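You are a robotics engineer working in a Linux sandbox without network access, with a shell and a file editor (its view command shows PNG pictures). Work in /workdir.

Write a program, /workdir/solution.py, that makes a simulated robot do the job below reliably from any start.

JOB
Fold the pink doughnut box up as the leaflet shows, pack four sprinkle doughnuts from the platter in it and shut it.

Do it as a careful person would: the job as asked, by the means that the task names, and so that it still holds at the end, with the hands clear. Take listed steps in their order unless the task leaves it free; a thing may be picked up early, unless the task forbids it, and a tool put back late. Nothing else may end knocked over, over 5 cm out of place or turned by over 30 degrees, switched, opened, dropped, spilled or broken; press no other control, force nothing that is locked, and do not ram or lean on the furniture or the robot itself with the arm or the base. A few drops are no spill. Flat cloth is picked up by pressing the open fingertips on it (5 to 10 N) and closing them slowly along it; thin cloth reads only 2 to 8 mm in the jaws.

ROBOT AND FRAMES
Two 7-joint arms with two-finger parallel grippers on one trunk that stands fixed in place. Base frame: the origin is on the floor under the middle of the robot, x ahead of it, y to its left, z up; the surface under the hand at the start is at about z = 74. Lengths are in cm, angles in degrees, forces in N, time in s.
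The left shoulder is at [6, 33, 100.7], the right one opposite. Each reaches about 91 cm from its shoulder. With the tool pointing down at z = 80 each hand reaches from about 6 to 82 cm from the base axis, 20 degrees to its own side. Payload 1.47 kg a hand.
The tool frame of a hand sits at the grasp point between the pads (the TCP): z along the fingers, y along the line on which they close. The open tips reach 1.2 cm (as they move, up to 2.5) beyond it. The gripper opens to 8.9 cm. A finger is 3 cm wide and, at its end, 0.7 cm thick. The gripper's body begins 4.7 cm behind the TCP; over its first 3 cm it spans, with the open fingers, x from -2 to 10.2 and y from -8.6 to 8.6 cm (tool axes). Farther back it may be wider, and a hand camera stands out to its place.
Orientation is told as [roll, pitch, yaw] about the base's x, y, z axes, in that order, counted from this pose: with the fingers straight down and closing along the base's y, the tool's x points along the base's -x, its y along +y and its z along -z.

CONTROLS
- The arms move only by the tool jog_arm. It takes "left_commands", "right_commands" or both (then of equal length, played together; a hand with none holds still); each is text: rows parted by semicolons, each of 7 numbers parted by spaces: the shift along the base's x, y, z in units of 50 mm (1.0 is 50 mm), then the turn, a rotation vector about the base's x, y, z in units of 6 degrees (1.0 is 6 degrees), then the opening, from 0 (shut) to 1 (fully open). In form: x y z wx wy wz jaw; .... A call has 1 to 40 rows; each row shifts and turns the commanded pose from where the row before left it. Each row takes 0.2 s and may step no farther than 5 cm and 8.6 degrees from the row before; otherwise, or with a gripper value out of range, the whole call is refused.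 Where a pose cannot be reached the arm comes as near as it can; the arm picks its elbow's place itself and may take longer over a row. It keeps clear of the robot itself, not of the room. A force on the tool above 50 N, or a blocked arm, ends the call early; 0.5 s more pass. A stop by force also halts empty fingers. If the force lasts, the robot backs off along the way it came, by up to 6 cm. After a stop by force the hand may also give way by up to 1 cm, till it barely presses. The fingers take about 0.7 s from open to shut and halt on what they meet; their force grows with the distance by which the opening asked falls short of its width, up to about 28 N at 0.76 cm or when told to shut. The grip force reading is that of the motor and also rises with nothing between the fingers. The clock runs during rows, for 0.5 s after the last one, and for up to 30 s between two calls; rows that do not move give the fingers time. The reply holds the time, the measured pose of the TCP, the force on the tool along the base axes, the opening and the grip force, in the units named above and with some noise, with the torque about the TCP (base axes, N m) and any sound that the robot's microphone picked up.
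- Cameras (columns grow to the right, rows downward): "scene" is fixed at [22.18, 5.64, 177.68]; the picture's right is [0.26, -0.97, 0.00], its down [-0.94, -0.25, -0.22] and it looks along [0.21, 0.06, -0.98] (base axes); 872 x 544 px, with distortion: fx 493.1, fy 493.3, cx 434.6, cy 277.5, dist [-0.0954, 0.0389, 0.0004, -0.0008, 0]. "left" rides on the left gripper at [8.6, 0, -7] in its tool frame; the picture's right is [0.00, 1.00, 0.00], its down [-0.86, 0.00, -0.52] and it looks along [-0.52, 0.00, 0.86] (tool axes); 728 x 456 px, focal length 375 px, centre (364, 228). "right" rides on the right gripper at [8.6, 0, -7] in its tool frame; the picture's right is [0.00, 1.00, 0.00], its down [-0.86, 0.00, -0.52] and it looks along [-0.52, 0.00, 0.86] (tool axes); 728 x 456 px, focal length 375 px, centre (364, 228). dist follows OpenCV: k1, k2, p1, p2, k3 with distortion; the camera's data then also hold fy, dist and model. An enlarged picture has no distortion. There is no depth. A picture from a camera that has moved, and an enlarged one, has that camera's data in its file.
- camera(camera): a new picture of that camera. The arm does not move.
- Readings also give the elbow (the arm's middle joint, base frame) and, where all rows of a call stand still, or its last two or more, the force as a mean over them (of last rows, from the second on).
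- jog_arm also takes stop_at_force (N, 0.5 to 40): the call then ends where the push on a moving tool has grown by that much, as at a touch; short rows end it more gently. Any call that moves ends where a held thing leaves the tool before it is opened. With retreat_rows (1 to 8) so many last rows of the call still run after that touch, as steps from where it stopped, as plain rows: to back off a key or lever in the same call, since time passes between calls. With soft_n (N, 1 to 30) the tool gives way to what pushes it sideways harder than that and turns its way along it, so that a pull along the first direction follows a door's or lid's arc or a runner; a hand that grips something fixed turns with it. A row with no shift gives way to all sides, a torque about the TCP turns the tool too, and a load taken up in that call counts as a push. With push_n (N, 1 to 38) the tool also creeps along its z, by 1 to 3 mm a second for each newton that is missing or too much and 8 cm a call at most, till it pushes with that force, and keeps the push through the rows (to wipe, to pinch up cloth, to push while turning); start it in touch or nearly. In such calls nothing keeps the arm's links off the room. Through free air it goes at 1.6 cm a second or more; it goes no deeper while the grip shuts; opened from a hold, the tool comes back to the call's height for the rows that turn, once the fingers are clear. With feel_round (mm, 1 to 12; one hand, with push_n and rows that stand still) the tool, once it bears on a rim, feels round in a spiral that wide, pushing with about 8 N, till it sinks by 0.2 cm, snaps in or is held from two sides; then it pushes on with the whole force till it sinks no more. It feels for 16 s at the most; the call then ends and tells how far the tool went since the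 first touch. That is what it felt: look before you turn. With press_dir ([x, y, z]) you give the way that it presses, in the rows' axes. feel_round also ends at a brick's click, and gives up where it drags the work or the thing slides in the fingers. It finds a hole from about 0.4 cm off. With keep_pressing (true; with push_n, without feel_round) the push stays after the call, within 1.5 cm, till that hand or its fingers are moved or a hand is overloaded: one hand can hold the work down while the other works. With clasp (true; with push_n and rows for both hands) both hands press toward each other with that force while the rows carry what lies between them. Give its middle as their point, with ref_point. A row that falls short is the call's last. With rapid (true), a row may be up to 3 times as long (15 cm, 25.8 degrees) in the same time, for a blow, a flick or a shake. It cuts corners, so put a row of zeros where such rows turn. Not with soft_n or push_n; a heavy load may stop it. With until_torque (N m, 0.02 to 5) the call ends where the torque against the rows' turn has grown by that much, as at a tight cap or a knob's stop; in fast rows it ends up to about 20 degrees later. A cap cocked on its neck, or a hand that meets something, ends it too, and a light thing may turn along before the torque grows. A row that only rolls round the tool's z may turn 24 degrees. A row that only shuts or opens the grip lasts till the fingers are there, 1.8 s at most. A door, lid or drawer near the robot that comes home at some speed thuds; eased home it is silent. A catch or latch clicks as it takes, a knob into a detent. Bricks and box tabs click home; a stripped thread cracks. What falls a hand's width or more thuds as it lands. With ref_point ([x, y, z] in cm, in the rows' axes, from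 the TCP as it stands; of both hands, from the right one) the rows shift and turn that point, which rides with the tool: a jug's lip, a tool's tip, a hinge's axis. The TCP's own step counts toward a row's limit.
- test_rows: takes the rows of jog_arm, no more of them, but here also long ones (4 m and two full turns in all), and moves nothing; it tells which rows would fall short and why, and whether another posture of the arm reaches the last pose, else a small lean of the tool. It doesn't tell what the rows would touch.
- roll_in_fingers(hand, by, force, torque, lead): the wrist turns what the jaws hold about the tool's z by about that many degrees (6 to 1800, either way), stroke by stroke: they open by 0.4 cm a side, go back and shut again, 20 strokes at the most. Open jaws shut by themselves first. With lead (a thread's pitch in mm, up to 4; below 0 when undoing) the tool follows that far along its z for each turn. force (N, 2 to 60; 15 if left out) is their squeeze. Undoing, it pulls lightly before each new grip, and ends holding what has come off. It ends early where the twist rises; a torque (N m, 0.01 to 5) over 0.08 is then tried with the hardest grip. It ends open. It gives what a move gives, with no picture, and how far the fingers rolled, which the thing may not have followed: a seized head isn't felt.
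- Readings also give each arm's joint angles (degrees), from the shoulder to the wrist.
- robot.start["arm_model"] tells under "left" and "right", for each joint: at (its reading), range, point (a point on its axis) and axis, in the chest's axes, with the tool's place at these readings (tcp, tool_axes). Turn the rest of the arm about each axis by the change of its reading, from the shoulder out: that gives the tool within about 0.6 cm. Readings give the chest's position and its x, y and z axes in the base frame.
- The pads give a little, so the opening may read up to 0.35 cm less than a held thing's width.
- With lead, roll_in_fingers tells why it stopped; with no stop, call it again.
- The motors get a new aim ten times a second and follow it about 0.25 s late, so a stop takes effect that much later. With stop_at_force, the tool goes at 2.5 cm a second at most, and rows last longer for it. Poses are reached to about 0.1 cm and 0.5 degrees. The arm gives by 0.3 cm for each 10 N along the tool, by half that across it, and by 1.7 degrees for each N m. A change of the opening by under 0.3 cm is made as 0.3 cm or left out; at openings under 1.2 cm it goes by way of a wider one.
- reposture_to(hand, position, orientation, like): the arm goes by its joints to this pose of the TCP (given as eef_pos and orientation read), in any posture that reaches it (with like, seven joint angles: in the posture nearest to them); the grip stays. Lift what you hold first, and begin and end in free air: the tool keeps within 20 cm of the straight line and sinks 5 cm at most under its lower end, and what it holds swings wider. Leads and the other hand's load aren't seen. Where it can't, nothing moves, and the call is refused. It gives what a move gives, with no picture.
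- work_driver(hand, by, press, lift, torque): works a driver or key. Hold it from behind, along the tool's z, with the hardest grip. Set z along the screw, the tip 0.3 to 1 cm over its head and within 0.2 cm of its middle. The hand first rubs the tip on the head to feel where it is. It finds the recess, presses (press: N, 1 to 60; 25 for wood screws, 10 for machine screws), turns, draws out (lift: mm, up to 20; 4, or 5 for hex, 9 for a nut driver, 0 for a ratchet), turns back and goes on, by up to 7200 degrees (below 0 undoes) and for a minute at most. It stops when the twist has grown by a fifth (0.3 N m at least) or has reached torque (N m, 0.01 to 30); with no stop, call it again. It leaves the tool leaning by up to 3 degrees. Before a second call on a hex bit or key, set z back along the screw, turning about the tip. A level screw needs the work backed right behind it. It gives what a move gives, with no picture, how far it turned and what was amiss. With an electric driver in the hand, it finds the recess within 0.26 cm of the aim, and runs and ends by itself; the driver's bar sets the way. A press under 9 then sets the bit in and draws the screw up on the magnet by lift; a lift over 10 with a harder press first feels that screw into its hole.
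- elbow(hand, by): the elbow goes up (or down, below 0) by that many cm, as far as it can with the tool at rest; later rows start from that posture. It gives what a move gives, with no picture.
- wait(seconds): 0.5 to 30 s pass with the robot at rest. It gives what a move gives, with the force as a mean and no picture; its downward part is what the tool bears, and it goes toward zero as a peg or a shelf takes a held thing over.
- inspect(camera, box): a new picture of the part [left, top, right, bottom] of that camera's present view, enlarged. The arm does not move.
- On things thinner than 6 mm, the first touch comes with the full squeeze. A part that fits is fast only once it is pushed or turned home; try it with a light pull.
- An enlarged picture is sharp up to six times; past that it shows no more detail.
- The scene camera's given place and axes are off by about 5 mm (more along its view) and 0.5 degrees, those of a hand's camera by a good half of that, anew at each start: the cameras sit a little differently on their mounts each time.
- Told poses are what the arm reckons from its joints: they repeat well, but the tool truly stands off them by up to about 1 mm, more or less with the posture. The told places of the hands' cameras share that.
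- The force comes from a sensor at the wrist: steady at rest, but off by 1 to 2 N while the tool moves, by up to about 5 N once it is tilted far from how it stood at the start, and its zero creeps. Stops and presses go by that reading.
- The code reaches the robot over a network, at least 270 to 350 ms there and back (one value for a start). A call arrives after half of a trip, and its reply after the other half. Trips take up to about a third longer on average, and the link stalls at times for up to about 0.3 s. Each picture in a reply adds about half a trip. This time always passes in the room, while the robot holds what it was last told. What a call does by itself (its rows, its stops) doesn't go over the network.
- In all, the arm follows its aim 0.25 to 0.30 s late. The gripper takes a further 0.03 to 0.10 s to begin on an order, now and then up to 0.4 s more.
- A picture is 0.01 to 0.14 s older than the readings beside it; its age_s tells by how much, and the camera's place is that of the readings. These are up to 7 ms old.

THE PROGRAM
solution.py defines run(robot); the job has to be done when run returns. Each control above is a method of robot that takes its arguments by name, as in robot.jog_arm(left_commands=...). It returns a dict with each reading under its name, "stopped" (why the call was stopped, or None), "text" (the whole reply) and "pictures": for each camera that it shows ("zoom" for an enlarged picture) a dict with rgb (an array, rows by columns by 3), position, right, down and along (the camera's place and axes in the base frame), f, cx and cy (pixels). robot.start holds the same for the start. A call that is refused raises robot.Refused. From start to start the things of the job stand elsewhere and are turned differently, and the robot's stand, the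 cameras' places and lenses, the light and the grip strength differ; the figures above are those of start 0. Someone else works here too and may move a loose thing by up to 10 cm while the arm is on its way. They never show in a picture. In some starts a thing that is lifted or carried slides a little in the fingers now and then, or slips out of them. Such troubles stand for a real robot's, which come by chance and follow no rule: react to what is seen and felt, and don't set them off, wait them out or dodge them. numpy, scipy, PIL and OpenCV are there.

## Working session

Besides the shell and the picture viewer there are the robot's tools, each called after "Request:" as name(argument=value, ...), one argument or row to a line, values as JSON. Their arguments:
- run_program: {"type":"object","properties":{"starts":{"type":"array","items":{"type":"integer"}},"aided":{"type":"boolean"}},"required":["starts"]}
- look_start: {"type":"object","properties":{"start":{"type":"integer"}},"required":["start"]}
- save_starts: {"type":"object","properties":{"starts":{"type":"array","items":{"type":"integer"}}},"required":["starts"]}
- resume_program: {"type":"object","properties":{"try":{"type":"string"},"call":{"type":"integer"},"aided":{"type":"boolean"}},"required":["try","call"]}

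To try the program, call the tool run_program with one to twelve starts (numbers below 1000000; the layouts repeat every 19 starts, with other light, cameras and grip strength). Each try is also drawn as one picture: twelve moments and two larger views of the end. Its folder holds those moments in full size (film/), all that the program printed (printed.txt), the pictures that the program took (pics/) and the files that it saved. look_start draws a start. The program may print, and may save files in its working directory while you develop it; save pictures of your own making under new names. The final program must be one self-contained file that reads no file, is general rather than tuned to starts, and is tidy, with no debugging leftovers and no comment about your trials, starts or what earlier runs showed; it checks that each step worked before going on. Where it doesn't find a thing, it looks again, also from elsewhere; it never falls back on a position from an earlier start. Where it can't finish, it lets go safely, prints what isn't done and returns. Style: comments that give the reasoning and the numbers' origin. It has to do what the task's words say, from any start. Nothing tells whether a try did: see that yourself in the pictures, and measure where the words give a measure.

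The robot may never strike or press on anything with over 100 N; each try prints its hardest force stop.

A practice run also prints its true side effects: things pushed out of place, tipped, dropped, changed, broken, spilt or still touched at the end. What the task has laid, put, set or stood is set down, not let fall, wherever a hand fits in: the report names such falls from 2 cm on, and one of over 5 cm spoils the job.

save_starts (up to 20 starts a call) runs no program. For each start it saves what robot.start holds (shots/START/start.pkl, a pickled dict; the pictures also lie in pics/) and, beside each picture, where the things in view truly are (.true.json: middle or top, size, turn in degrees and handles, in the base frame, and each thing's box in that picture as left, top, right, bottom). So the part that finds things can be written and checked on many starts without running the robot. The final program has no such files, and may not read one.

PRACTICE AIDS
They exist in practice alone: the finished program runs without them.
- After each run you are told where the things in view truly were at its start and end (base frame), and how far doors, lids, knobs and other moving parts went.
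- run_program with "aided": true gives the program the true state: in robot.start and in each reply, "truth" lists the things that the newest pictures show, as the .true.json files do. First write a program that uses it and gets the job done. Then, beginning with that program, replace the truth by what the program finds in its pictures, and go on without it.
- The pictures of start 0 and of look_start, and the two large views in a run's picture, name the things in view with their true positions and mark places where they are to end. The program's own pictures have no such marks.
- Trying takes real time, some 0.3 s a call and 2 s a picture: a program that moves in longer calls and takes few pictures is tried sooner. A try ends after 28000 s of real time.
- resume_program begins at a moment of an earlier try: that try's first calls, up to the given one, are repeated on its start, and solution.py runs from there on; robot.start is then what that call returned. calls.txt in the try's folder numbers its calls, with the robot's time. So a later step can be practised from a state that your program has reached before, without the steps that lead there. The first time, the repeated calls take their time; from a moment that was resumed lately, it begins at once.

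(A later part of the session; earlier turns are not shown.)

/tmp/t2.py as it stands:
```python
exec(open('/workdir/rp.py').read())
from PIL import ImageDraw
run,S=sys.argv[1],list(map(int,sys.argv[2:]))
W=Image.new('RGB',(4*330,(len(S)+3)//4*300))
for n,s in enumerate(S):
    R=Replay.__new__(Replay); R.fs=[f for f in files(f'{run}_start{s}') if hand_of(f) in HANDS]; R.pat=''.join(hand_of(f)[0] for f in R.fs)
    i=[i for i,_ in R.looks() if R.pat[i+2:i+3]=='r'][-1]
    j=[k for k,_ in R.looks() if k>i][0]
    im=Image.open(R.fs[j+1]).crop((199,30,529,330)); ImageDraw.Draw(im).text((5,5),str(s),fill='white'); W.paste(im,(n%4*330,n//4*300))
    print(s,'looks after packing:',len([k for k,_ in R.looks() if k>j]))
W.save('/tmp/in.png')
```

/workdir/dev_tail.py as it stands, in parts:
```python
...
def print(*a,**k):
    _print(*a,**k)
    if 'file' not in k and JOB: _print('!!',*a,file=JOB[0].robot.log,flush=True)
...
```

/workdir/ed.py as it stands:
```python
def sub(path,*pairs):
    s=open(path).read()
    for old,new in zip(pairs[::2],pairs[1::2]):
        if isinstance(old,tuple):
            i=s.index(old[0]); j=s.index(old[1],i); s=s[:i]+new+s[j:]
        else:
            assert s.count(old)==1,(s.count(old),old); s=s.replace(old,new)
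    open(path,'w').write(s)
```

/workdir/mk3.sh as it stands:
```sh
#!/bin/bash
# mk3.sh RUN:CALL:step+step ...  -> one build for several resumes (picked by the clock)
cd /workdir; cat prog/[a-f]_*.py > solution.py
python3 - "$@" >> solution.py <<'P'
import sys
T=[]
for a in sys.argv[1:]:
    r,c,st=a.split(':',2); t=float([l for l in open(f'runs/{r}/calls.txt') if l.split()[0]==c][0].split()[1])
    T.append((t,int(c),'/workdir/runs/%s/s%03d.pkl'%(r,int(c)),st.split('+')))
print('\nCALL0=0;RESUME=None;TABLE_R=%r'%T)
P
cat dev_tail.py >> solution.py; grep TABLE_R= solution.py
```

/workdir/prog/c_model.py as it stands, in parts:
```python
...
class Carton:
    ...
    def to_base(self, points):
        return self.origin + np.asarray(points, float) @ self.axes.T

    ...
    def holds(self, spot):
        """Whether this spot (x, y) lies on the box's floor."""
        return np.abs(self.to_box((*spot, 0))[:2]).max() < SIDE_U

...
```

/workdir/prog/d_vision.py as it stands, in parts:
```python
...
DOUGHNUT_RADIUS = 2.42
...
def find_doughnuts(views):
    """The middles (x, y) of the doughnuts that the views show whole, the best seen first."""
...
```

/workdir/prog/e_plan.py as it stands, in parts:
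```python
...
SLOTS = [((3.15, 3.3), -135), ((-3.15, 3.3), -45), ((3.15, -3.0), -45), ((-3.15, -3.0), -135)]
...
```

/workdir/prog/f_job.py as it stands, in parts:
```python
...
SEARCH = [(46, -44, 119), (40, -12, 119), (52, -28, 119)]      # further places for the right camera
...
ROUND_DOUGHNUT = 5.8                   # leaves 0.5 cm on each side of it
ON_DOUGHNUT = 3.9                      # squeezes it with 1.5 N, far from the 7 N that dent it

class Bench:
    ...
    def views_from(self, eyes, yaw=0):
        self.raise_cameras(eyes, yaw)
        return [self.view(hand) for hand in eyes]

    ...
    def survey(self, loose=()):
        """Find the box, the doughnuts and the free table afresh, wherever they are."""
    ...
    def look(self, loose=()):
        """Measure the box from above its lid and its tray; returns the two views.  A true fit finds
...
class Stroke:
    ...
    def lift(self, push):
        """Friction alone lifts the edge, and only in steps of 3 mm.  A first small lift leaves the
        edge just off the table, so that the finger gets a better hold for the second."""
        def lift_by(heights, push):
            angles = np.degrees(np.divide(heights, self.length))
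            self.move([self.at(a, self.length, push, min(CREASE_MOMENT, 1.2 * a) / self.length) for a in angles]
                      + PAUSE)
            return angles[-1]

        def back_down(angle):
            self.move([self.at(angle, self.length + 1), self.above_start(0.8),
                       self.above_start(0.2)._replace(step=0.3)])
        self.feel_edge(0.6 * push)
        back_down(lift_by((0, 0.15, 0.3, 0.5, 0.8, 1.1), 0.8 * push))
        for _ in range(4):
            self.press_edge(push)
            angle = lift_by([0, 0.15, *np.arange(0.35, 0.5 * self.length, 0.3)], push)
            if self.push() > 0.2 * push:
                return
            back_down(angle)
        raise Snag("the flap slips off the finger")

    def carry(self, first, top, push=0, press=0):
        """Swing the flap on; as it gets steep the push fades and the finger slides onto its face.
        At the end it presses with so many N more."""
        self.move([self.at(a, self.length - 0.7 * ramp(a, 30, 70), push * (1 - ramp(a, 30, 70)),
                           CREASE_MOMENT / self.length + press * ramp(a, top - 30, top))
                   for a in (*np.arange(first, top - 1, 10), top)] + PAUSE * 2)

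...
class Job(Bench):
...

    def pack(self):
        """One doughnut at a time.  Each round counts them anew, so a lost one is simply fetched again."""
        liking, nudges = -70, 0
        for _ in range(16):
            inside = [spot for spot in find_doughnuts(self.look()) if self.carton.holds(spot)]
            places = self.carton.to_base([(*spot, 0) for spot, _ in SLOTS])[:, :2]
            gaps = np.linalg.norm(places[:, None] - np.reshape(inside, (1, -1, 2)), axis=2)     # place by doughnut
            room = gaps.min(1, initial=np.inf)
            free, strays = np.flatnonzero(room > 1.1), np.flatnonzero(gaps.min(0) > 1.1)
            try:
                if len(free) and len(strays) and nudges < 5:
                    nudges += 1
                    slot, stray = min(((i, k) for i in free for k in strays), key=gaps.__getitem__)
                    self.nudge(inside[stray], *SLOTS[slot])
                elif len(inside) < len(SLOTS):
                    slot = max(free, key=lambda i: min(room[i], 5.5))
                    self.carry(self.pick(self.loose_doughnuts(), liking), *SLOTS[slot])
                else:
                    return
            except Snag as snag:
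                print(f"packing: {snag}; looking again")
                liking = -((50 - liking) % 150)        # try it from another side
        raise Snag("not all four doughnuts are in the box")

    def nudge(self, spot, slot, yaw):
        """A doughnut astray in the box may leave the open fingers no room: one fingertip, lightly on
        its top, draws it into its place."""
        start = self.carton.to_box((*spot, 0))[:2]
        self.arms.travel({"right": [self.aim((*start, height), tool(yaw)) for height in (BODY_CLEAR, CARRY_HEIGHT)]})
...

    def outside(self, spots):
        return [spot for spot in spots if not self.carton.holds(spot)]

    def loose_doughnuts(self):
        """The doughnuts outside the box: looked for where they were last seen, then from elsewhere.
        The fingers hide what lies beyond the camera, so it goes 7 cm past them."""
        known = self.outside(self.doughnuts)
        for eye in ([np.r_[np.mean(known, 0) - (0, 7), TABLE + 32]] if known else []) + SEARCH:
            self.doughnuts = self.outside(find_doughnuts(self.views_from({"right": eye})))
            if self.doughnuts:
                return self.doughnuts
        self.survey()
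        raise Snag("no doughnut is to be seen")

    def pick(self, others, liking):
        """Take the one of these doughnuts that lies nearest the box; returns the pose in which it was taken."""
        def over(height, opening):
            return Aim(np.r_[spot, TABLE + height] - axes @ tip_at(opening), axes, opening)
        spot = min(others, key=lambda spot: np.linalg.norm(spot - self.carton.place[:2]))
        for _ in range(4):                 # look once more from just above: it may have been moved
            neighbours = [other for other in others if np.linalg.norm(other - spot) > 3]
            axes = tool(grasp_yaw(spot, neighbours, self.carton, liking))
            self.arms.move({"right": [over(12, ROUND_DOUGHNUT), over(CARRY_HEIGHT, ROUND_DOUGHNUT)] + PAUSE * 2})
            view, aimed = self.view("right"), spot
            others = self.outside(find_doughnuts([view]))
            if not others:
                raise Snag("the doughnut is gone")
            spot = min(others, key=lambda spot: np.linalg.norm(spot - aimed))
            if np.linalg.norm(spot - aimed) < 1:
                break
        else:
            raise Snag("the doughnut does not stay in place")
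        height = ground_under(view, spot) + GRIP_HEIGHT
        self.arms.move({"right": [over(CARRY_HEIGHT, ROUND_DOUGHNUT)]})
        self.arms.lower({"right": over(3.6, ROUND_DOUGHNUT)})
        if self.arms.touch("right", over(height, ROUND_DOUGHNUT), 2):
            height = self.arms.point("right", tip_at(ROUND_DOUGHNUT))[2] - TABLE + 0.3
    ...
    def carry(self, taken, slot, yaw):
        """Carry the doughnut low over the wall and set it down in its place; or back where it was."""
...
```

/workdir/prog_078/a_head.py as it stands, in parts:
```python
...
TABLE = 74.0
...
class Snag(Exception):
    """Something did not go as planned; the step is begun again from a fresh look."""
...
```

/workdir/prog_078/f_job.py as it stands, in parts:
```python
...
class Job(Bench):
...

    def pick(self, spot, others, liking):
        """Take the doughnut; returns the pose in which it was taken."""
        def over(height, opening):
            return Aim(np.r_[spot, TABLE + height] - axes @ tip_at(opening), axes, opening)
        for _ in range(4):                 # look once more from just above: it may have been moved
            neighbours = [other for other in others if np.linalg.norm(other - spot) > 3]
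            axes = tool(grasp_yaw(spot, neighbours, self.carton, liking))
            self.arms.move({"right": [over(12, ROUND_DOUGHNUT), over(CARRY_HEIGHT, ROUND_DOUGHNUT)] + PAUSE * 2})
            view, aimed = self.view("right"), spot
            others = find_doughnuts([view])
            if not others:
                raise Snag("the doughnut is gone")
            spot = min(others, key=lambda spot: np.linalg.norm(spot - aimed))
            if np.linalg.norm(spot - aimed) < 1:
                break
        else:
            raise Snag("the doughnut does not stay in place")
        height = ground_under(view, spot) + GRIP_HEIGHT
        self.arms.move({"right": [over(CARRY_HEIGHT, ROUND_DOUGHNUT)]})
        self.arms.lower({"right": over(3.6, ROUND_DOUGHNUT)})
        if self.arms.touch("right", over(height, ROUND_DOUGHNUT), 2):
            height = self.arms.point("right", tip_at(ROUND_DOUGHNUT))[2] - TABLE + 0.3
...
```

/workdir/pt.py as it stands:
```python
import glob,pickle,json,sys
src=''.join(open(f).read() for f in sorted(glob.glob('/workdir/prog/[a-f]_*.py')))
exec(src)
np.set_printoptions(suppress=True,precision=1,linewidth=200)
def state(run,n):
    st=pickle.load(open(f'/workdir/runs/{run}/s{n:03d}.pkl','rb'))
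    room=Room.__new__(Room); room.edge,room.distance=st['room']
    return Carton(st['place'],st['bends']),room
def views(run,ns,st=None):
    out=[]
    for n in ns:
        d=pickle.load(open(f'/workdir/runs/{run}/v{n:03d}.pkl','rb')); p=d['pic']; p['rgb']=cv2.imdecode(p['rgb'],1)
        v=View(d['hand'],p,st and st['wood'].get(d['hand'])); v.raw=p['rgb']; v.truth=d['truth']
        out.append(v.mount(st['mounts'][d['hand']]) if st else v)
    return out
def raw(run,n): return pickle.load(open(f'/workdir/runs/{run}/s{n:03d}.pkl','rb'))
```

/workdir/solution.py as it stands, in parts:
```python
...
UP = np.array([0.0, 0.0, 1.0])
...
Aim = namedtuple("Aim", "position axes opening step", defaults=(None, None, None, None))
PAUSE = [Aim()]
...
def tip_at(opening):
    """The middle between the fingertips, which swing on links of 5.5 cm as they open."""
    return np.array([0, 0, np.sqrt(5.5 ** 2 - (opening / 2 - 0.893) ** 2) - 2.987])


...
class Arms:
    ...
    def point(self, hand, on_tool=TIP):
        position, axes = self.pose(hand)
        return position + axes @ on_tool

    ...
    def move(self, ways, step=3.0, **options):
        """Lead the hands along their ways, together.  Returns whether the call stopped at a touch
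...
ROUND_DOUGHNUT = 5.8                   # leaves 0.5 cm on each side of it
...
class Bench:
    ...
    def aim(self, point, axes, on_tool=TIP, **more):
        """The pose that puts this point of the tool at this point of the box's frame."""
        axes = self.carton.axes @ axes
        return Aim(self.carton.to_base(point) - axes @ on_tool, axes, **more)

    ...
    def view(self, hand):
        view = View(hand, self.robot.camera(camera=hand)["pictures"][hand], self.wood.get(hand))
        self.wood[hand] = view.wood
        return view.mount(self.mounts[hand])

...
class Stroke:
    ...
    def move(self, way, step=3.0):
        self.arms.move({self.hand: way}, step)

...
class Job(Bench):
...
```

```bash
cd /workdir && grep -v 'view<\|travel<\|rise<' runs/080_start2/log.txt | head -60 | cut -c1-150; python3 /tmp/t2.py 080 2
```

```text
== 467 look [42.5 14.4  6.2] err[-0.   0.1  0.2]  ag0.68
469 touch<nudge<pack r[4.9 4 2.5] F[-0 0 1] w0.0  stopped in row 25 (right hand): the force on the tool changed by as much as was asked; the commanded
470 nudge<pack<<module> r[5 3.9 2.4] F[-0 0 2] w0.0  
471 nudge<pack<<module> r[3.1 3.3 2.4] F[0 1 1] w0.0  
472 nudge<pack<<module> r[3.1 3.3 7.2] F[-0 0 -1] w0.0  
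== 477 look [42.5 14.4  6.3] err[-0.   0.1  0.3]  ag0.68
479 touch<nudge<pack r[5 3.9 2.4] F[-0 -0 1] w0.0  stopped in row 27 (right hand): the force on the tool changed by as much as was asked; the commande
480 nudge<pack<<module> r[5.1 3.8 2.3] F[-0 -0 2] w0.0  
481 nudge<pack<<module> r[3.2 3.3 2.3] F[0 0 1] w0.0  
482 nudge<pack<<module> r[3.2 3.2 7.2] F[-1 0 -1] w0.0  
== 487 look [42.5 14.4  6.2] err[-0.   0.1  0.2]  ag0.69
489 touch<nudge<pack r[5.1 3.8 2.4] F[-0 0 1] w0.0  stopped in row 27 (right hand): the force on the tool changed by as much as was asked; the command
490 nudge<pack<<module> r[5.1 3.7 2.3] F[0 0 2] w0.0  
491 nudge<pack<<module> r[3.2 3.2 2.2] F[0 0 1] w0.0  
492 nudge<pack<<module> r[3.2 3.3 7.2] F[-0 0 -0] w0.0  
== 497 look [42.5 14.4  6.3] err[-0.   0.1  0.3]  ag0.69
499 touch<nudge<pack r[5.3 3.5 2.3] F[-0 -0 1] w0.0  stopped in row 27 (right hand): the force on the tool changed by as much as was asked; the comman
500 nudge<pack<<module> r[5.1 3.6 2.2] F[ 0 -0 2] w0.0  
501 nudge<pack<<module> r[3.1 3.3 2.2] F[-0 0 0] w0.0  
502 nudge<pack<<module> r[3 3.3 7.3] F[-1 0 -1] w0.0  
== 507 look [42.5 14.4  6.3] err[-0.   0.1  0.3]  ag0.68
509 touch<nudge<pack r[5.2 3.5 2.4] F[-0 -0 1] w0.0  stopped in row 27 (right hand): the force on the tool changed by as much as was asked; the comman
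510 nudge<pack<<module> r[5.2 3.5 2.3] F[-0 -0 2] w0.0  
511 nudge<pack<<module> r[3.1 3.3 2.3] F[-0 0 0] w0.0  
512 nudge<pack<<module> r[3.1 3.2 7.2] F[-0 0 -0] w0.0  
== 517 look [42.5 14.4  6.3] err[-0.   0.1  0.3]  ag0.68
520 pick<pack<<module> r[ -1.4 -47.2  7.2] F[-0 0 -1] w5.8  
522 pick<pack<<module> r[ -1.2 -47.5  7.2] F[-1 0 -0] w5.8  
523 lower<pick<pack r[ -1.2 -47.5  3.6] F[-0 -0 -0] w5.8  
524 touch<pick<pack r[ -1.2 -47.5  1.3] F[-0 1 0] w5.8  stopped in row 12 (right hand): the force on the tool changed by as much as was asked; the com
526 pick<pack<<module> r[ -1.2 -47.4  1.5] F[-1 -0 -0] w3.9  
528 carry<pack<<module> r[-3.2 -3.1 7.2] F[-0 -0 -1] w3.9  
531 touch<carry<pack r[-3.2 -3.1 0.6] F[-0 -0 1] w3.9 g1.2  
532 let_go<carry<pack r[-3.2 -3.1 3.7] F[-0 0 -0] w5.8  
== 537 look [42.5 14.4  6.4] err[-0.   0.1  0.4]  ag0.68
542 lower<take_hold<stand_lid r[-0 -7.3 6.5] F[-0 0 -1] w0.0  
J 543 l[  2  -8 -44 120  22  87  50][  6  37 130] r[-14  31  55 130  23  15   5][ 24 -33 124]
543 hold<take_hold<stand_lid r[ 0 -7.3 5.6] F[ 0 1 12] w0.0  
544 lower<stand_lid<lower_lid l[-0.1 34.2 7.4] F[-0 -0 -0] w0.0 (rF[-1 0 13]) FW90 
545 stand_lid<lower_lid<shut l[-0  6.3 18 ] F[-0 1 0] w0.0 (rF[-0 1 12]) LID14 
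546 lower_lid<shut<<module> l[-0.1 4 11 ] F[1 1 1] w0.0 (rF[ 0 1 12]) BW90 LID43 
547 lower_lid<shut<<module> r[ -0 -13.5  8.4] F[-0 0 -1] w0.0 FW89 LID40 box(42.5, 13.7, 6.0, 0) 
548 lower_lid<shut<<module> l[-0.1 3.2 7.7] F[1 0 2] w0.0 NBE90 FBE90 LID65 
551 tuck_in<shut<<module> l[-0.3 7.2 5.6] F[-1 5 14] w0.0 FWi90 LID70 box(42.5, 13.4, 6.0, 0) 
552 tuck_in<shut<<module> (lF[-1 4 14]) r[ 0 -7.1 6.2] F[-1 -2 -0] w0.0 TU114 LID71 
553 tuck_in<shut<<module> l[-0.3 7  5.5] F[-0 7 17] w0.0 r[ 0 -8 6] F[-1 -2 -2] w0.0 FWi88 TU97 LID80 box(42.5, 13.2, 6.0, 0) 
554 tuck_in<shut<<module> (lF[ 0 5 14]) r[ 0 -13.6  6.9] F[-0 1 -1] w0.0 TU95 LID84 
555 tuck_in<shut<<module> l[-0.3 6.9 5.3] F[ 1 5 17] w0.0 TU88 LID92 
== 560 look [42.4 13.3  6.2] err[0.  0.1 0.2] BW 88/88 LID 91/92 TU 63/87 ag0.83
!! calls 560 real 336 {'NS': 90, 'FS': 90, 'NFE': 90, 'FFE': 90, 'NBE': 90, 'FBE': 90, 'NW': 92, 'FWi': 88, 'TU': 87, 'FW': 89, 'WT': 89, 'IW': 90, 'B
2 looks after packing: 1
```

```bash
cd /workdir && python3 - <<'E'
from ed import sub
sub('prog/f_job.py',('    def pack(self):','    def outside(self'),'''    def pack(self):
        """One doughnut at a time.  Each round counts them anew, so a lost one is simply fetched again.
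        One that lies astray in the box is left there, unless it takes up two places."""
        def roomiest(packed):
            """The first of the places with the most room, and the cm from it to the nearest doughnut."""
            room = [min([SPACING] + [np.linalg.norm(place - spot) for spot in packed]) for place in places]
            return SLOTS[np.argmax(room)], max(room)
        liking = -70
        for _ in range(14):
            inside = [spot for spot in find_doughnuts(self.look()) if self.carton.holds(spot)]
            if len(inside) >= len(SLOTS):
                return
            places = self.carton.to_base([(*spot, 0) for spot, _ in SLOTS])[:, :2]
            slot, room = roomiest(inside)
            try:
                if room < 2 * DOUGHNUT_RADIUS:
                    spot, others = max(inside, key=lambda spot: np.linalg.norm(places - spot, axis=1).min()), inside
                    slot, _ = roomiest([other for other in inside if other is not spot])
                else:
                    others = self.loose_doughnuts()
                    spot = min(others, key=lambda spot: np.linalg.norm(spot - self.carton.place[:2]))
                self.carry(self.pick(spot, others, liking), *slot)
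            except Snag as snag:
                print(f"packing: {snag}; looking again")
                liking = -((50 - liking) % 150)        # try it from another side
        raise Snag("not all four doughnuts are in the box")

''','''    def pick(self, others, liking):
        """Take the one of these doughnuts that lies nearest the box; returns the pose in which it was taken."""
''','''    def pick(self, spot, others, liking):
        """Take the doughnut; returns the pose in which it was taken."""
''','''        spot = min(others, key=lambda spot: np.linalg.norm(spot - self.carton.place[:2]))
        for _ in range(4):''','''        for _ in range(4):''',
'''            others = self.outside(find_doughnuts([view]))
            if not others:
                raise Snag("the doughnut is gone")
            spot = min(others, key=lambda spot: np.linalg.norm(spot - aimed))
''','''            others = find_doughnuts([view])
            spot = next((other for other in others if np.linalg.norm(other - aimed) < DOUGHNUT_RADIUS), None)
            if spot is None:
                raise Snag("the doughnut is not where it was")
''','''ON_DOUGHNUT = 3.9 ''','''SPACING = 5.5                          # between two doughnuts' middles, with room to spare
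ON_DOUGHNUT = 3.9 ''')
sub('prog/f_job.py',('    def outside(self','    def pick(self'),'''    def loose_doughnuts(self):
        """The doughnuts outside the box: looked for where they were last seen, then from elsewhere.
        The fingers hide what lies beyond the camera, so it goes 7 cm past them."""
        def outside(spots):
            return [spot for spot in spots if not self.carton.holds(spot)]
        known = outside(self.doughnuts)
        for eye in ([np.r_[np.mean(known, 0) - (0, 7), TABLE + 32]] if known else []) + SEARCH:
            self.doughnuts = outside(find_doughnuts(self.views_from({"right": eye})))
            if self.doughnuts:
                return self.doughnuts
        self.survey()
        raise Snag("no doughnut is to be seen")

''')
E
sed -n 1,16p prog/f_job.py; grep -n '^== .* look' runs/075_start95/log.txt 2>/dev/null | head -3; grep -n '^== 4[0-9][0-9] look\|^== 3[5-9][0-9] look\|let_go' runs/078_start5/log.txt | cut -c1-120
```

```text
# ------------------------------------------------------------------------------------ the job

# Pairs of places for the cameras that show the whole work area in spite of the fingers.
SURVEY = [{"left": (46, 54, 119), "right": (46, 0, 119)}, {"left": (46, 30, 119), "right": (46, -28, 119)}]
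SEARCH = [(46, -44, 119), (40, -12, 119), (52, -28, 119)]      # further places for the right camera
CREASE_MOMENT = 22                     # N cm that bend a crease of this card
GRIP_HEIGHT = 0.65                     # of the tips over a doughnut's foot: below its widest, off the platter's slope
CARRY_HEIGHT = 7.2                     # of the tips: the doughnut then clears the walls by 1 cm
ROUND_DOUGHNUT = 5.8                   # leaves 0.5 cm on each side of it
SPACING = 5.5                          # between two doughnuts' middles, with room to spare
ON_DOUGHNUT = 3.9                      # squeezes it with 1.5 N, far from the 7 N that dent it


class Bench:
413:== 362 look [44.9 17.  -1.5] err[ 0.1 -0.1 -0.5] TU 68/67 ag0.96
431:== 378 look [44.9 16.9 -1.7] err[ 0.1 -0.1  0.3] BW 15/-0 LID -1/1 TU 69/67 ag0.96
452:== 395 look [41.6 17.8 -2.9] err[ 0.1 -0.1  0.1] BW 15/12 LID -3/1 TU 68/67 ag0.96
469:== 410 look [41.5 17.8 -3. ] err[ 0.  -0.1  0. ] BW 36/12 LID -1/1 TU 69/67 ag0.96
474:== 414 look [41.5 17.8 -2.9] err[ 0.  -0.1  0.1]  ag0.93
489:429 let_go<carry<pack r[3.2 3.5 3.5] F[ 1 -0 -0] w5.8  
495:== 434 look [41.5 17.8 -3. ] err[ 0.  -0.1  0. ]  ag0.93
510:449 let_go<carry<pack r[-3.3 3.3 3.7] F[ 1 -0 -0] w5.8  
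516:== 454 look [41.5 17.8 -3. ] err[ 0.  -0.1  0. ]  ag0.95
544:480 let_go<carry<pack r[ 16.1 -42.7  4.2] F[ 0 -0 -0] w5.8  
591:523 let_go<carry<pack r[ 2.8 -2.8 3.4] F[ 0 -0 -0] w5.8  
612:543 let_go<carry<pack r[-3.3 -3.1 3.7] F[ 0 -0 -0] w5.8  
```

```bash
cd /workdir && ./mk3.sh '078_start5:414:carry(j.pick(j.loose_doughnuts()[0],j.doughnuts,-70),(0.3,0.5),-90)+pack+shut' && awk 'length>120' prog/*.py
```

```text
CALL0=0;RESUME=None;TABLE_R=[(1045.0, 414, '/workdir/runs/078_start5/s414.pkl', ['carry(j.pick(j.loose_doughnuts()[0],j.doughnuts,-70),(0.3,0.5),-90)', 'pack', 'shut'])]
```

Request:
resume_program(
  try="078_start5",
  call=414,
  aided=true,
)

```text
start 5: the program ran to its end; ended at 1104 s after 14 calls; force stops 0; side effects: sprinkle doughnut was let fall 3 cm into its place; picture: runs/081_start5/film.png
truly, at the start (base frame, cm): pink doughnut box middle [44.6, 11.7, 74.1], turned 23.0 degrees; sprinkle doughnut middle [50.2, -19.8, 75.7], turned -107.0 degrees; pink doughnut box inside top [44.5, 11.8, 74.3], turned 23.0 degrees; sprinkle doughnut middle [49.6, -30.8, 75.7], turned 43.0 degrees; sprinkle doughnut middle [44.4, -25.0, 75.7], turned -177.0 degrees; sprinkle doughnut middle [55.4, -25.4, 75.7], turned 113.0 degrees; platter middle [49.9, -25.2, 74.9], turned 43.0 degrees; pink doughnut box front wall middle [48.8, 1.8, 74.1], turned to -0.0 degrees (shut 90.0, open 0.0); pink doughnut box wall top middle [49.9, -0.9, 74.1], turned to -0.0 degrees (shut 90.0, open 0.0); pink doughnut box left side middle [35.2, 7.7, 74.1], turned to -0.0 degrees (shut 90.0, open 0.0); pink doughnut box left front ear middle [39.4, -2.2, 74.1], turned to -0.0 degrees (shut 90.0, open 0.0); pink doughnut box right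 side middle [54.0, 15.6, 74.1], turned to -0.0 degrees (shut 90.0, open 0.0); pink doughnut box inner wall middle [51.0, -3.5, 74.1], turned to 0.0 degrees (shut 90.0, open 0.0); pink doughnut box right front ear middle [58.2, 5.7, 74.1], turned to -0.0 degrees (shut 90.0, open 0.0); pink doughnut box back wall middle [40.4, 21.5, 74.1], turned to -0.0 degrees (shut 90.0, open 0.0); pink doughnut box left back ear middle [31.0, 17.5, 74.1], turned to 0.0 degrees (shut 90.0, open 0.0)
truly, at the end (base frame, cm): pink doughnut box middle [41.5, 17.9, 74.1], turned -3.0 degrees; sprinkle doughnut middle [49.8, -31.3, 75.8]; pink doughnut box inside top [41.5, 18.1, 74.3], turned -3.0 degrees; sprinkle doughnut middle [55.4, -25.4, 75.7], turned 113.0 degrees; sprinkle doughnut middle [44.4, -25.0, 75.7], turned -177.0 degrees; sprinkle doughnut middle [50.2, -19.8, 75.7], turned -107.0 degrees; platter middle [49.9, -25.2, 74.9], turned 43.0 degrees; pink doughnut box lid flap middle [42.7, 42.2, 88.1], turned to 66.9 degrees (shut 90.0, open 0.0); pink doughnut box right lid wing middle [49.5, 35.2, 83.3], turned to 91.9 degrees (shut 90.0, open 0.0); pink doughnut box lid middle [42.4, 36.5, 81.5], turned to 1.4 degrees (shut 90.0, open 0.0); pink doughnut box left lid wing middle [35.3, 36.0, 83.3], turned to 92.5 degrees (shut 90.0, open 0.0); pink doughnut box back wall middle [42.0, 28.2, 75.6], turned to 34.5 degrees (shut 90.0, open 0.0); pink doughnut box right back ear middle [46.7, 25.6, 76.7], turned to 87.0 degrees (shut 90.0, open 0.0); pink doughnut box left back ear middle [37.1, 26.1, 76.7], turned to 87.3 degrees (shut 90.0, open 0.0); pink doughnut box right side middle [49.1, 17.5, 76.7], turned to 90.0 degrees (shut 90.0, open 0.0); pink doughnut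 box left side middle [33.8, 18.3, 76.7], turned to 89.9 degrees (shut 90.0, open 0.0)
truly, parts that move: pink doughnut box front wall turns from 90 (shut) to 0 (open) degrees: -0 at the start, -1.4 to 90.5 on the way, 89.4 at the end; pink doughnut box wall top turns from 90 (shut) to 0 (open) degrees: -0 at the start, -0 to 98 on the way, 89.7 at the end; pink doughnut box left side turns from 90 (shut) to 0 (open) degrees: -0 at the start, -0 to 161.2 on the way, 89.9 at the end; pink doughnut box left front ear turns from 90 (shut) to 0 (open) degrees: -0 at the start, -78.7 to 90.2 on the way, 89.6 at the end; pink doughnut box right side turns from 90 (shut) to 0 (open) degrees: -0 at the start, -0 to 161.6 on the way, 90 at the end; pink doughnut box inner wall turns from 90 (shut) to 0 (open) degrees: 0 at the start, 0 to 108.8 on the way, 89.5 at the end; pink doughnut box right front ear turns from 90 (shut) to 0 (open) degrees: -0 at the start, -78.9 to 90.2 on the way, 89.6 at the end; pink doughnut box back wall turns from 90 (shut) to 0 (open) degrees: -0 at the start, -0.3 to 34.5 on the way, 34.5 at the end
Traceback (most recent call last):
  File "solution.py", line 1650, in run
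    for step in STEPS: eval('j.'+step+('' if '(' in step else '()'))
                       ~~~~^^^^^^^^^^^^^^^^^^^^^^^^^^^^^^^^^^^^^^^^^
  File "<string>", line 1, in <module>
  File "solution.py", line 1447, in pick
    raise Snag("the doughnut does not lie flat between the fingers")
<run_path>.Snag: the doughnut does not lie flat between the fingers

calls 428 real 110 {'NS': 90, 'FS': 90, 'NFE': 90, 'FFE': 90, 'NBE': 87, 'FBE': 87, 'NW': 92, 'FWi': 92, 'TU': 67, 'FW': 89, 'WT': 90, 'IW': 90, 'BW': 34, 'LID': 1}
```

```bash
cd /workdir && cut -c1-220 runs/081_start5/log.txt | head -16; grep camera runs/081_start5/calls.txt | tail -5; ls runs/081_start5/v*.pkl
```

```text
415 travel<raise_cameras<views_from r[ 11.2 -50.3 19.5] F[ 0 0 -0] w0.0 NS90 FS90 NFE90 FFE90 NBE87 FBE87 NW92 FWi92 TU67 FW89 WT90 IW90 BW34 LID1 box(41.5, 17.9, -3.0, 0) 
416 view<views_from<loose_doughnuts  
417 pick<<module><run r[ 10.6 -48.2  7.2] F[ 1 -0 -0] w5.8  
418 view<pick<<module>  
419 pick<<module><run r[ 10.8 -48.5  7.2] F[ 0 -0 -0] w5.8  
420 lower<pick<<module> r[ 10.7 -48.4  3.7] F[ 1 -0 -0] w5.8  
421 touch<pick<<module> r[ 10.7 -48.4  1.3] F[ 0 -0 0] w5.8  
422 view<pick<<module>  
423 pick<<module><run r[ 10.6 -48.4  1.3] F[ 1 -0 -0] w4.4 g2.9  
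424 view<pick<<module>  
425 let_go<pick<<module> r[ 10.5 -48.4  4.4] F[ 0 -0 -0] w6.3  
426 shake_off<pick<<module> r[ 10.6 -48.4  4.3] F[ 1 -0 -0] w6.2  
427 shake_off<pick<<module> r[ 10.6 -48.4  4.3] F[ 1 -0 0] w6.2 g0.7  
428 shake_off<pick<<module> r[ 10.6 -48.5  4.2] F[ 1 -0 -0] w5.8  
!! Traceback (most recent call last):
  File "solution.py", line 1650, in run
414 1045.0 s camera
416 1049.2 s camera
418 1052.8 s camera
422 1060.2 s camera
424 1073.2 s camera
runs/081_start5/v416.pkl
runs/081_start5/v418.pkl
runs/081_start5/v422.pkl
runs/081_start5/v424.pkl
```

```bash
cd /workdir && cat > /tmp/m2.py <<'E'
import sys
exec(open('/workdir/pt.py').read())
ns=[int(a) for a in sys.argv[2:]]
vs=views(sys.argv[1],ns)
cr=[cv2.resize(v.raw[100:330,214:514],None,fx=1.5,fy=1.5,interpolation=cv2.INTER_CUBIC) for v in vs]
cr+=[cr[0]*0]*(-len(cr)%3)
im=np.vstack([np.hstack(cr[i:i+3]) for i in range(0,len(cr),3)])
cv2.imwrite('/tmp/m.png',im[...,::-1])
for v in vs: print(find_doughnuts([v]))
E
python3 /tmp/m2.py 081_start5 418 422 424; sed -n '415,430p' runs/081_start5/calls.txt
```

```text
[array([ 49.6, -30.8]), array([ 55.6, -25.4])]
[array([ 49.5, -30.7]), array([ 55.4, -25.4])]
[array([ 55.4, -25.5]), array([ 49.8, -33.7])]
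415 1048.9 s jog_arm
416 1049.2 s camera
417 1052.4 s jog_arm
418 1052.8 s camera
419 1054.1 s jog_arm
420 1056.6 s jog_arm
421 1059.9 s jog_arm
422 1060.2 s camera
423 1072.8 s jog_arm
424 1073.2 s camera
425 1076.3 s jog_arm
426 1085.3 s jog_arm
427 1094.6 s jog_arm
428 1103.7 s jog_arm
```

View /tmp/m.png

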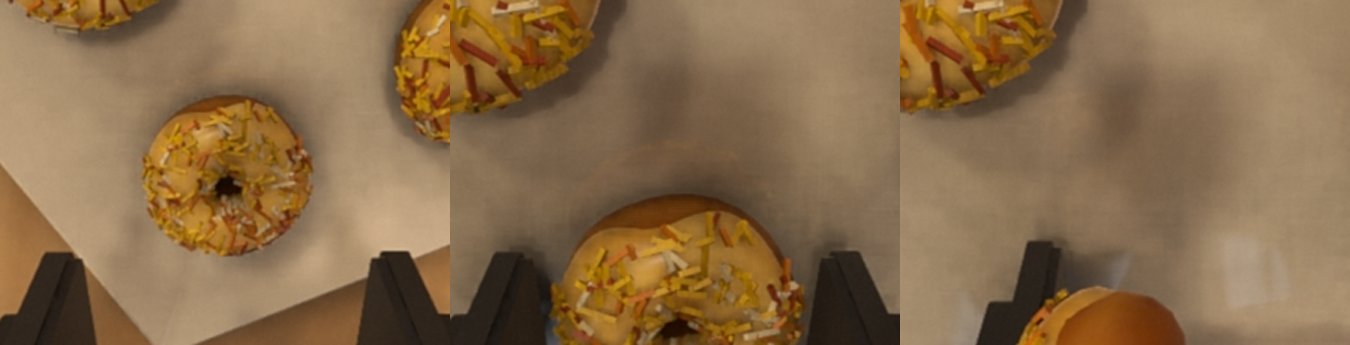

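```bash
cd /workdir && cat > /tmp/g.py <<'E'
import glob,re
for run in sorted(glob.glob('/workdir/runs/07[0-9]_*')+glob.glob('/workdir/runs/08*')):
    try: L=open(run+'/log.txt').read().split('\n')
    except: continue
    T={int(l.split()[0]):float(l.split()[1]) for l in open(run+'/calls.txt') if l.split()[0].isdigit()}
    out=[]
    for i,l in enumerate(L):
        m=re.match(r'(\d+) pick<\S+ r\[\s*(\S+)\s+(\S+)\s+([\d.]+)\s*\] F\[(.*?)\] w([34]\.\d)( g\S+)?',l)
        if m:
            n=int(m[1]); st=any('touch<pick' in x and 'stopped' in x for x in L[i-3:i])
            out.append('%d:%.1fs z%s%s w%s%s'%(n,T[n]-T[n-1],m[4],'T' if st else '',m[6],m[7] or ''))
    if out: print(run.split('/')[-1],' | '.join(out))
E
python3 /tmp/g.py; cat probe.py | head -40; python3 - <<'E'
exec(open('/workdir/pt.py').read())
vs=views('081_start5',[422,424]); cv2.imwrite('/tmp/m.png',np.hstack([v.raw[150:,64:664] for v in vs])[...,::-1])
E
```

```text
070_start22 287:7.4s z1.1 w3.6 g2.2 | 306:7.6s z1.4T w3.7 g1.2 | 325:7.1s z1.1 w4.2 g2.0 | 339:2.7s z1.1 w3.7 g2.0
070_start28 302:2.5s z1.2 w4.0 g1.0 | 321:2.7s z1 w4.0 g2.2 | 340:2.8s z1.4T w4.0 g1.6 | 359:7.4s z1.5T w3.6 g1.1
070_start38 316:2.5s z1.2 w3.9 g0.9 | 335:2.6s z1 w3.8 g1.5 | 354:3.3s z1.5T w3.6 g1.3 | 373:2.9s z1.4T w3.6 g0.7
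070_start40 286:2.6s z1 w4.0 g0.9 | 305:3.0s z1.3T w3.9 g1.2 | 324:2.5s z1.1 w3.8 g2.1 | 343:2.8s z1.4T w4.0 g1.3
070_start42 345:2.4s z1 w3.6 g1.2 | 364:2.9s z1.6T w3.7 g0.8 | 383:7.3s z1.1 w3.6 g1.1 | 402:3.0s z1.4T w3.6 g1.0
070_start46 318:2.7s z1.2 w3.9 | 337:2.8s z1 w4.0 g1.3 | 356:3.2s z1.3T w3.9 g1.0 | 375:2.7s z1.2 w4.0 g0.9
070_start48 287:2.6s z1.1 w3.8 g1.0 | 306:7.6s z1.5T w3.9 g0.9 | 325:7.3s z1.1 w3.8 g1.7 | 344:3.0s z1.4T w3.7 g0.8
070_start49 305:2.7s z1.1 w3.8 g1.1 | 324:2.9s z1.6T w3.9 g1.2 | 343:2.5s z1.1 w3.9 | 362:7.6s z1.4T w3.8 g1.9
070_start50 301:7.6s z1.2 w3.6 g1.2 | 320:3.1s z1.5T w3.7 g1.6 | 339:7.4s z1.1 w3.6 g1.1 | 358:2.8s z1.5T w3.6 g1.3
070_start51 346:2.5s z1.2 w3.7 g1.2 | 365:2.7s z1 w3.7 g1.4 | 384:2.7s z1.2 w3.8 g1.6 | 403:2.8s z1.4T w3.8 g1.1
070_start6 304:2.5s z1.1 w3.7 g1.0 | 323:2.5s z1.4T w3.7 g0.8 | 342:2.6s z1.1 w3.7 g1.7 | 361:2.7s z1.4T w3.6 g0.9
071_start22 329:7.6s z1.2 w3.7 g1.0 | 348:3.1s z1.4T w3.6 g1.3
072_start22 345:7.3s z1.3 w3.5 g1.4 | 364:2.5s z0.5 w3.9 g0.9
074_start22 330:3.6s z1.2 w3.6 g1.1 | 350:3.2s z1.4T w3.7 g1.5
078_start0 397:3.1s z1 w3.6 g1.1 | 417:3.3s z1.3T w3.6 g1.6 | 437:3.3s z1.1 w3.7 g1.5 | 457:3.4s z1.4T w3.6 g0.7
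078_start1 368:3.4s z1.1 w3.9 g0.8 | 388:3.5s z1.5T w4.0 g0.8 | 408:3.0s z1.1 w3.9 g1.4 | 428:3.6s z1.5T w3.9 g1.2
078_start13 431:3.4s z1.3T w3.6 g0.7 | 451:3.2s z1.1 w3.6 g1.2 | 471:3.2s z1.3T w3.7 g1.4 | 491:3.2s z1 w3.9 g1.3
078_start2 358:3.4s z1.4T w3.6 g1.0 | 378:3.3s z1.4T w3.7 g2.3 | 398:3.1s z1.1 w3.7 g1.7 | 428:3.4s z1.3T w3.7 g1.5 | 481:3.3s z0.9 w3.6 g1.2 | 527:3.2s z0.8 w3.7 g0.7 | 557:3.4s z0.9 w3.9 | 583:3.4s z1 w3.7 g1.8
078_start4 469:3.4s z1.1 w3.7 g1.3 | 489:3.4s z0.9 w3.7 g1.5 | 509:3.4s z1 w3.6 g1.5 | 539:3.3s z1.3T w3.6 g1.6 | 584:3.1s z1.5T w3.9
078_start5 423:3.7s z1.1 w3.7 g1.3 | 443:3.5s z1.4T w3.9 g1.2 | 473:3.1s z1.3 w3.9 g1.1 | 517:3.1s z1.1 w3.9 g1.4 | 537:3.4s z1.5T w3.9 g0.8
078_start7 307:3.4s z1.2 w3.8 g0.8 | 327:3.0s z1.4T w3.7 g1.5 | 348:3.1s z1.2 w3.7 g1.6 | 369:3.1s z1.1 w3.7 g1.8
078_start9 332:3.2s z1.1 w4.0 g3.2 | 358:3.6s z2T w3.9 g1.0 | 402:3.4s z2.1T w3.8 | 422:3.4s z1.1 w3.9 g0.9 | 442:3.4s z1.3T w3.8 g0.9 | 462:7.9s z1.2 w3.8 g1.0
080_start2 526:3.4s z1.5T w3.9
081_start5 423:12.6s z1.3 w4.4 g2.9

def probe(self,height,ws,pause,liking=-70,dy=0,recover=False,w0=ROUND_DOUGHNUT):
    others=[np.array(s) for s in ((50.6,-19.8),(43.7,-23.5))]; spot=others[0]
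    def over(height, opening): return Aim(np.r_[spot, TABLE + height] - axes @ tip_at(opening), axes, opening)
    def tell(tag):
        v=self.view('right'); r=self.arms.reply
        print(tag,self.robot.n,r['right_gripper_width'],r['right_finger_force'],r['right_contact_force'],[c for c in self.robot.dn if c[1]<0 and c[0]>46])
    axes = tool(grasp_yaw(spot, [o for o in others if np.linalg.norm(o - spot) > 3], self.carton, liking))
    self.arms.move({"right": [over(12, w0), over(CARRY_HEIGHT, w0)] + PAUSE * 2})
    view=self.view('right'); aimed=spot; spot=min(find_doughnuts([view]), key=lambda s: np.linalg.norm(s - aimed))+dy*axes[:2,1]
    self.arms.move({"right": [over(CARRY_HEIGHT, w0)]})
    self.arms.lower({"right": over(3.6, w0)})
    self.arms.touch("right", over(height, w0), 2); tell('down')
    for w in ws:
        self.arms.move({"right": [over(height, w)] + PAUSE * pause}); tell(w)
        if recover and self.arms.reply['right_gripper_width']>w+0.2: break
    if recover:
        self.let_go(); tell('let go'); self.shake_off(); tell('shaken'); self.pack()
Job.probe=probe
```

View /tmp/m.png

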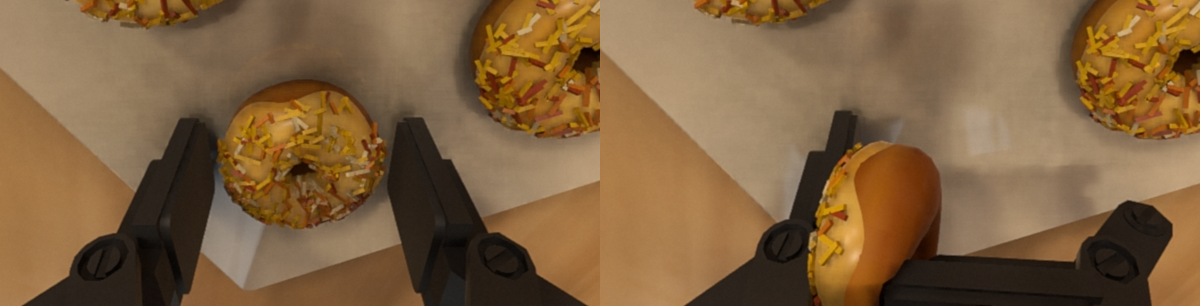

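```bash
cd /workdir && cp runs/078_start5/s414.pkl runs/081_start5/s422.pkl && cat > probe2.py <<'E'

def pr(self,dz,ws,pause=3,dy=0,pics=True):
    p,axes=self.arms.aim['right']; base=p+axes@tip_at(ROUND_DOUGHNUT)+dz*UP+dy*axes[:,1]
    def over(w): return Aim(base-axes@tip_at(w),axes,w)
    def tell(tag):
        if pics: self.view('right')
        r=self.arms.reply
        print(tag,self.robot.n,'w',r['right_gripper_width'],'g',r['right_finger_force'],'F',np.round(r['right_contact_force']@axes,2),'T',np.round(r['right_wrist_torque']@axes,3),'z %.2f'%(self.arms.point('right',tip_at(r['right_gripper_width']))[2]-TABLE),'t',r['clock'],[c for c in self.robot.dn if c[1]<-28])
    self.arms.move({'right':[over(5.8)]+PAUSE*3}); tell('start')
    for w in ws:
        self.arms.move({'right':[over(x) for x in np.atleast_1d(w)]+PAUSE*pause}); tell(w)
Job.pr=pr
E
./mk3.sh '081_start5:422:pr(0,[5.4,5.0,4.6,4.25,3.9])' && cat probe2.py >> solution.py
```

```text
CALL0=0;RESUME=None;TABLE_R=[(1060.2, 422, '/workdir/runs/081_start5/s422.pkl', ['pr(0,[5.4,5.0,4.6,4.25,3.9])'])]
```

Request:
resume_program(
  try="081_start5",
  call=422,
  aided=true,
)

```text
start 5: the program ran to its end; ended at 1075 s after 12 calls; force stops 0; side effects: takeaway doughnut is still touched; picture: runs/082_start5/film.png
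truly, at the start (base frame, cm): pink doughnut box middle [44.6, 11.7, 74.1], turned 23.0 degrees; sprinkle doughnut middle [50.2, -19.8, 75.7], turned -107.0 degrees; pink doughnut box inside top [44.5, 11.8, 74.3], turned 23.0 degrees; sprinkle doughnut middle [49.6, -30.8, 75.7], turned 43.0 degrees; sprinkle doughnut middle [44.4, -25.0, 75.7], turned -177.0 degrees; sprinkle doughnut middle [55.4, -25.4, 75.7], turned 113.0 degrees; platter middle [49.9, -25.2, 74.9], turned 43.0 degrees; pink doughnut box front wall middle [48.8, 1.8, 74.1], turned to -0.0 degrees (shut 90.0, open 0.0); pink doughnut box wall top middle [49.9, -0.9, 74.1], turned to -0.0 degrees (shut 90.0, open 0.0); pink doughnut box left side middle [35.2, 7.7, 74.1], turned to -0.0 degrees (shut 90.0, open 0.0); pink doughnut box left front ear middle [39.4, -2.2, 74.1], turned to -0.0 degrees (shut 90.0, open 0.0); pink doughnut box right side middle [54.0, 15.6, 74.1], turned to -0.0 degrees (shut 90.0, open 0.0); pink doughnut box inner wall middle [51.0, -3.5, 74.1], turned to 0.0 degrees (shut 90.0, open 0.0); pink doughnut box right front ear middle [58.2, 5.7, 74.1], turned to -0.0 degrees (shut 90.0, open 0.0); pink doughnut box back wall middle [40.4, 21.5, 74.1], turned to -0.0 degrees (shut 90.0, open 0.0); pink doughnut box left back ear middle [31.0, 17.5, 74.1], turned to 0.0 degrees (shut 90.0, open 0.0)
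truly, at the end (base frame, cm): pink doughnut box middle [41.5, 17.9, 74.1], turned -3.0 degrees; sprinkle doughnut middle [50.2, -19.8, 75.7], turned -107.0 degrees; pink doughnut box inside top [41.5, 18.1, 74.3], turned -3.0 degrees; sprinkle doughnut middle [49.7, -30.7, 75.9]; sprinkle doughnut middle [44.4, -25.0, 75.7], turned -177.0 degrees; sprinkle doughnut middle [55.4, -25.4, 75.7], turned 113.0 degrees; platter middle [49.9, -25.2, 74.9], turned 43.0 degrees; pink doughnut box lid flap middle [42.7, 42.2, 88.1], turned to 66.9 degrees (shut 90.0, open 0.0); pink doughnut box right lid wing middle [49.5, 35.2, 83.3], turned to 91.9 degrees (shut 90.0, open 0.0); pink doughnut box lid middle [42.4, 36.5, 81.5], turned to 1.4 degrees (shut 90.0, open 0.0); pink doughnut box left lid wing middle [35.3, 36.0, 83.3], turned to 92.5 degrees (shut 90.0, open 0.0); pink doughnut box back wall middle [42.0, 28.2, 75.6], turned to 34.5 degrees (shut 90.0, open 0.0); pink doughnut box right back ear middle [46.7, 25.6, 76.7], turned to 87.0 degrees (shut 90.0, open 0.0); pink doughnut box left back ear middle [37.1, 26.1, 76.7], turned to 87.3 degrees (shut 90.0, open 0.0); pink doughnut box right side middle [49.1, 17.5, 76.7], turned to 90.0 degrees (shut 90.0, open 0.0); pink doughnut box left side middle [33.8, 18.3, 76.7], turned to 89.9 degrees (shut 90.0, open 0.0)
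truly, parts that move: pink doughnut box front wall turns from 90 (shut) to 0 (open) degrees: -0 at the start, -0 to 89.4 on the way, 89.4 at the end; pink doughnut box wall top turns from 90 (shut) to 0 (open) degrees: -0 at the start, -0 to 89.7 on the way, 89.7 at the end; pink doughnut box left side turns from 90 (shut) to 0 (open) degrees: -0 at the start, -0 to 89.9 on the way, 89.9 at the end; pink doughnut box left front ear turns from 90 (shut) to 0 (open) degrees: -0 at the start, -0 to -0 on the way, -0 at the end; pink doughnut box right side turns from 90 (shut) to 0 (open) degrees: -0 at the start, -0 to 90 on the way, 90 at the end; pink doughnut box inner wall turns from 90 (shut) to 0 (open) degrees: 0 at the start, 0 to 89.5 on the way, 89.5 at the end; pink doughnut box right front ear turns from 90 (shut) to 0 (open) degrees: -0 at the start, -0 to -0 on the way, -0 at the end; pink doughnut box back wall turns from 90 (shut) to 0 (open) degrees: -0 at the start, -0 to 34.5 on the way, 34.5 at the end
start 424 w 5.81 g 0.1 F [-0.59  0.26  0.  ] T [0.05 0.11 0.02] z 1.32 t 1062.1 [[49.6, -30.8, 75.7]]
5.4 426 w 5.4 g 0.1 F [-0.52  0.38  0.  ] T [0.07 0.1  0.01] z 1.24 t 1064.5 [[49.6, -30.8, 75.7]]
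5.0 428 w 4.99 g 0.0 F [-0.59  0.26  0.1 ] T [0.06 0.1  0.01] z 1.27 t 1066.9 [[49.6, -30.8, 75.7]]
4.6 430 w 4.61 g 0.1 F [-0.46  0.19  0.1 ] T [0.05 0.09 0.01] z 1.21 t 1069.2 [[49.7, -30.7, 75.8]]
4.25 432 w 4.25 g 0.6 F [-0.49  0.28  0.2 ] T [0.05 0.08 0.01] z 1.26 t 1071.6 [[49.7, -30.7, 75.9]]
3.9 434 w 3.89 g 0.7 F [-0.45  0.5   0.2 ] T [0.08 0.08 0.02] z 1.22 t 1074.0 [[49.7, -30.7, 75.9]]
calls 434 real 24 {'NS': 90, 'FS': 90, 'NFE': 0, 'FFE': 0, 'NBE': 87, 'FBE': 87, 'NW': 92, 'FWi': 92, 'TU': 67, 'FW': 0, 'WT': 0, 'IW': 0, 'BW': 34, 'LID': 1}
```

```bash
cd /workdir && python3 - <<'E'
exec(open('/workdir/pt.py').read())
vs=views('082_start5',[424,426,428,430,432,434]); cr=[v.raw[200:,144:584] for v in vs]
cv2.imwrite('/tmp/m.png',np.vstack([np.hstack(cr[:3]),np.hstack(cr[3:])])[...,::-1])
E
sed -n '/^def run/,$p' prog/f_job.py >/dev/null
```

```text
(no output)
```

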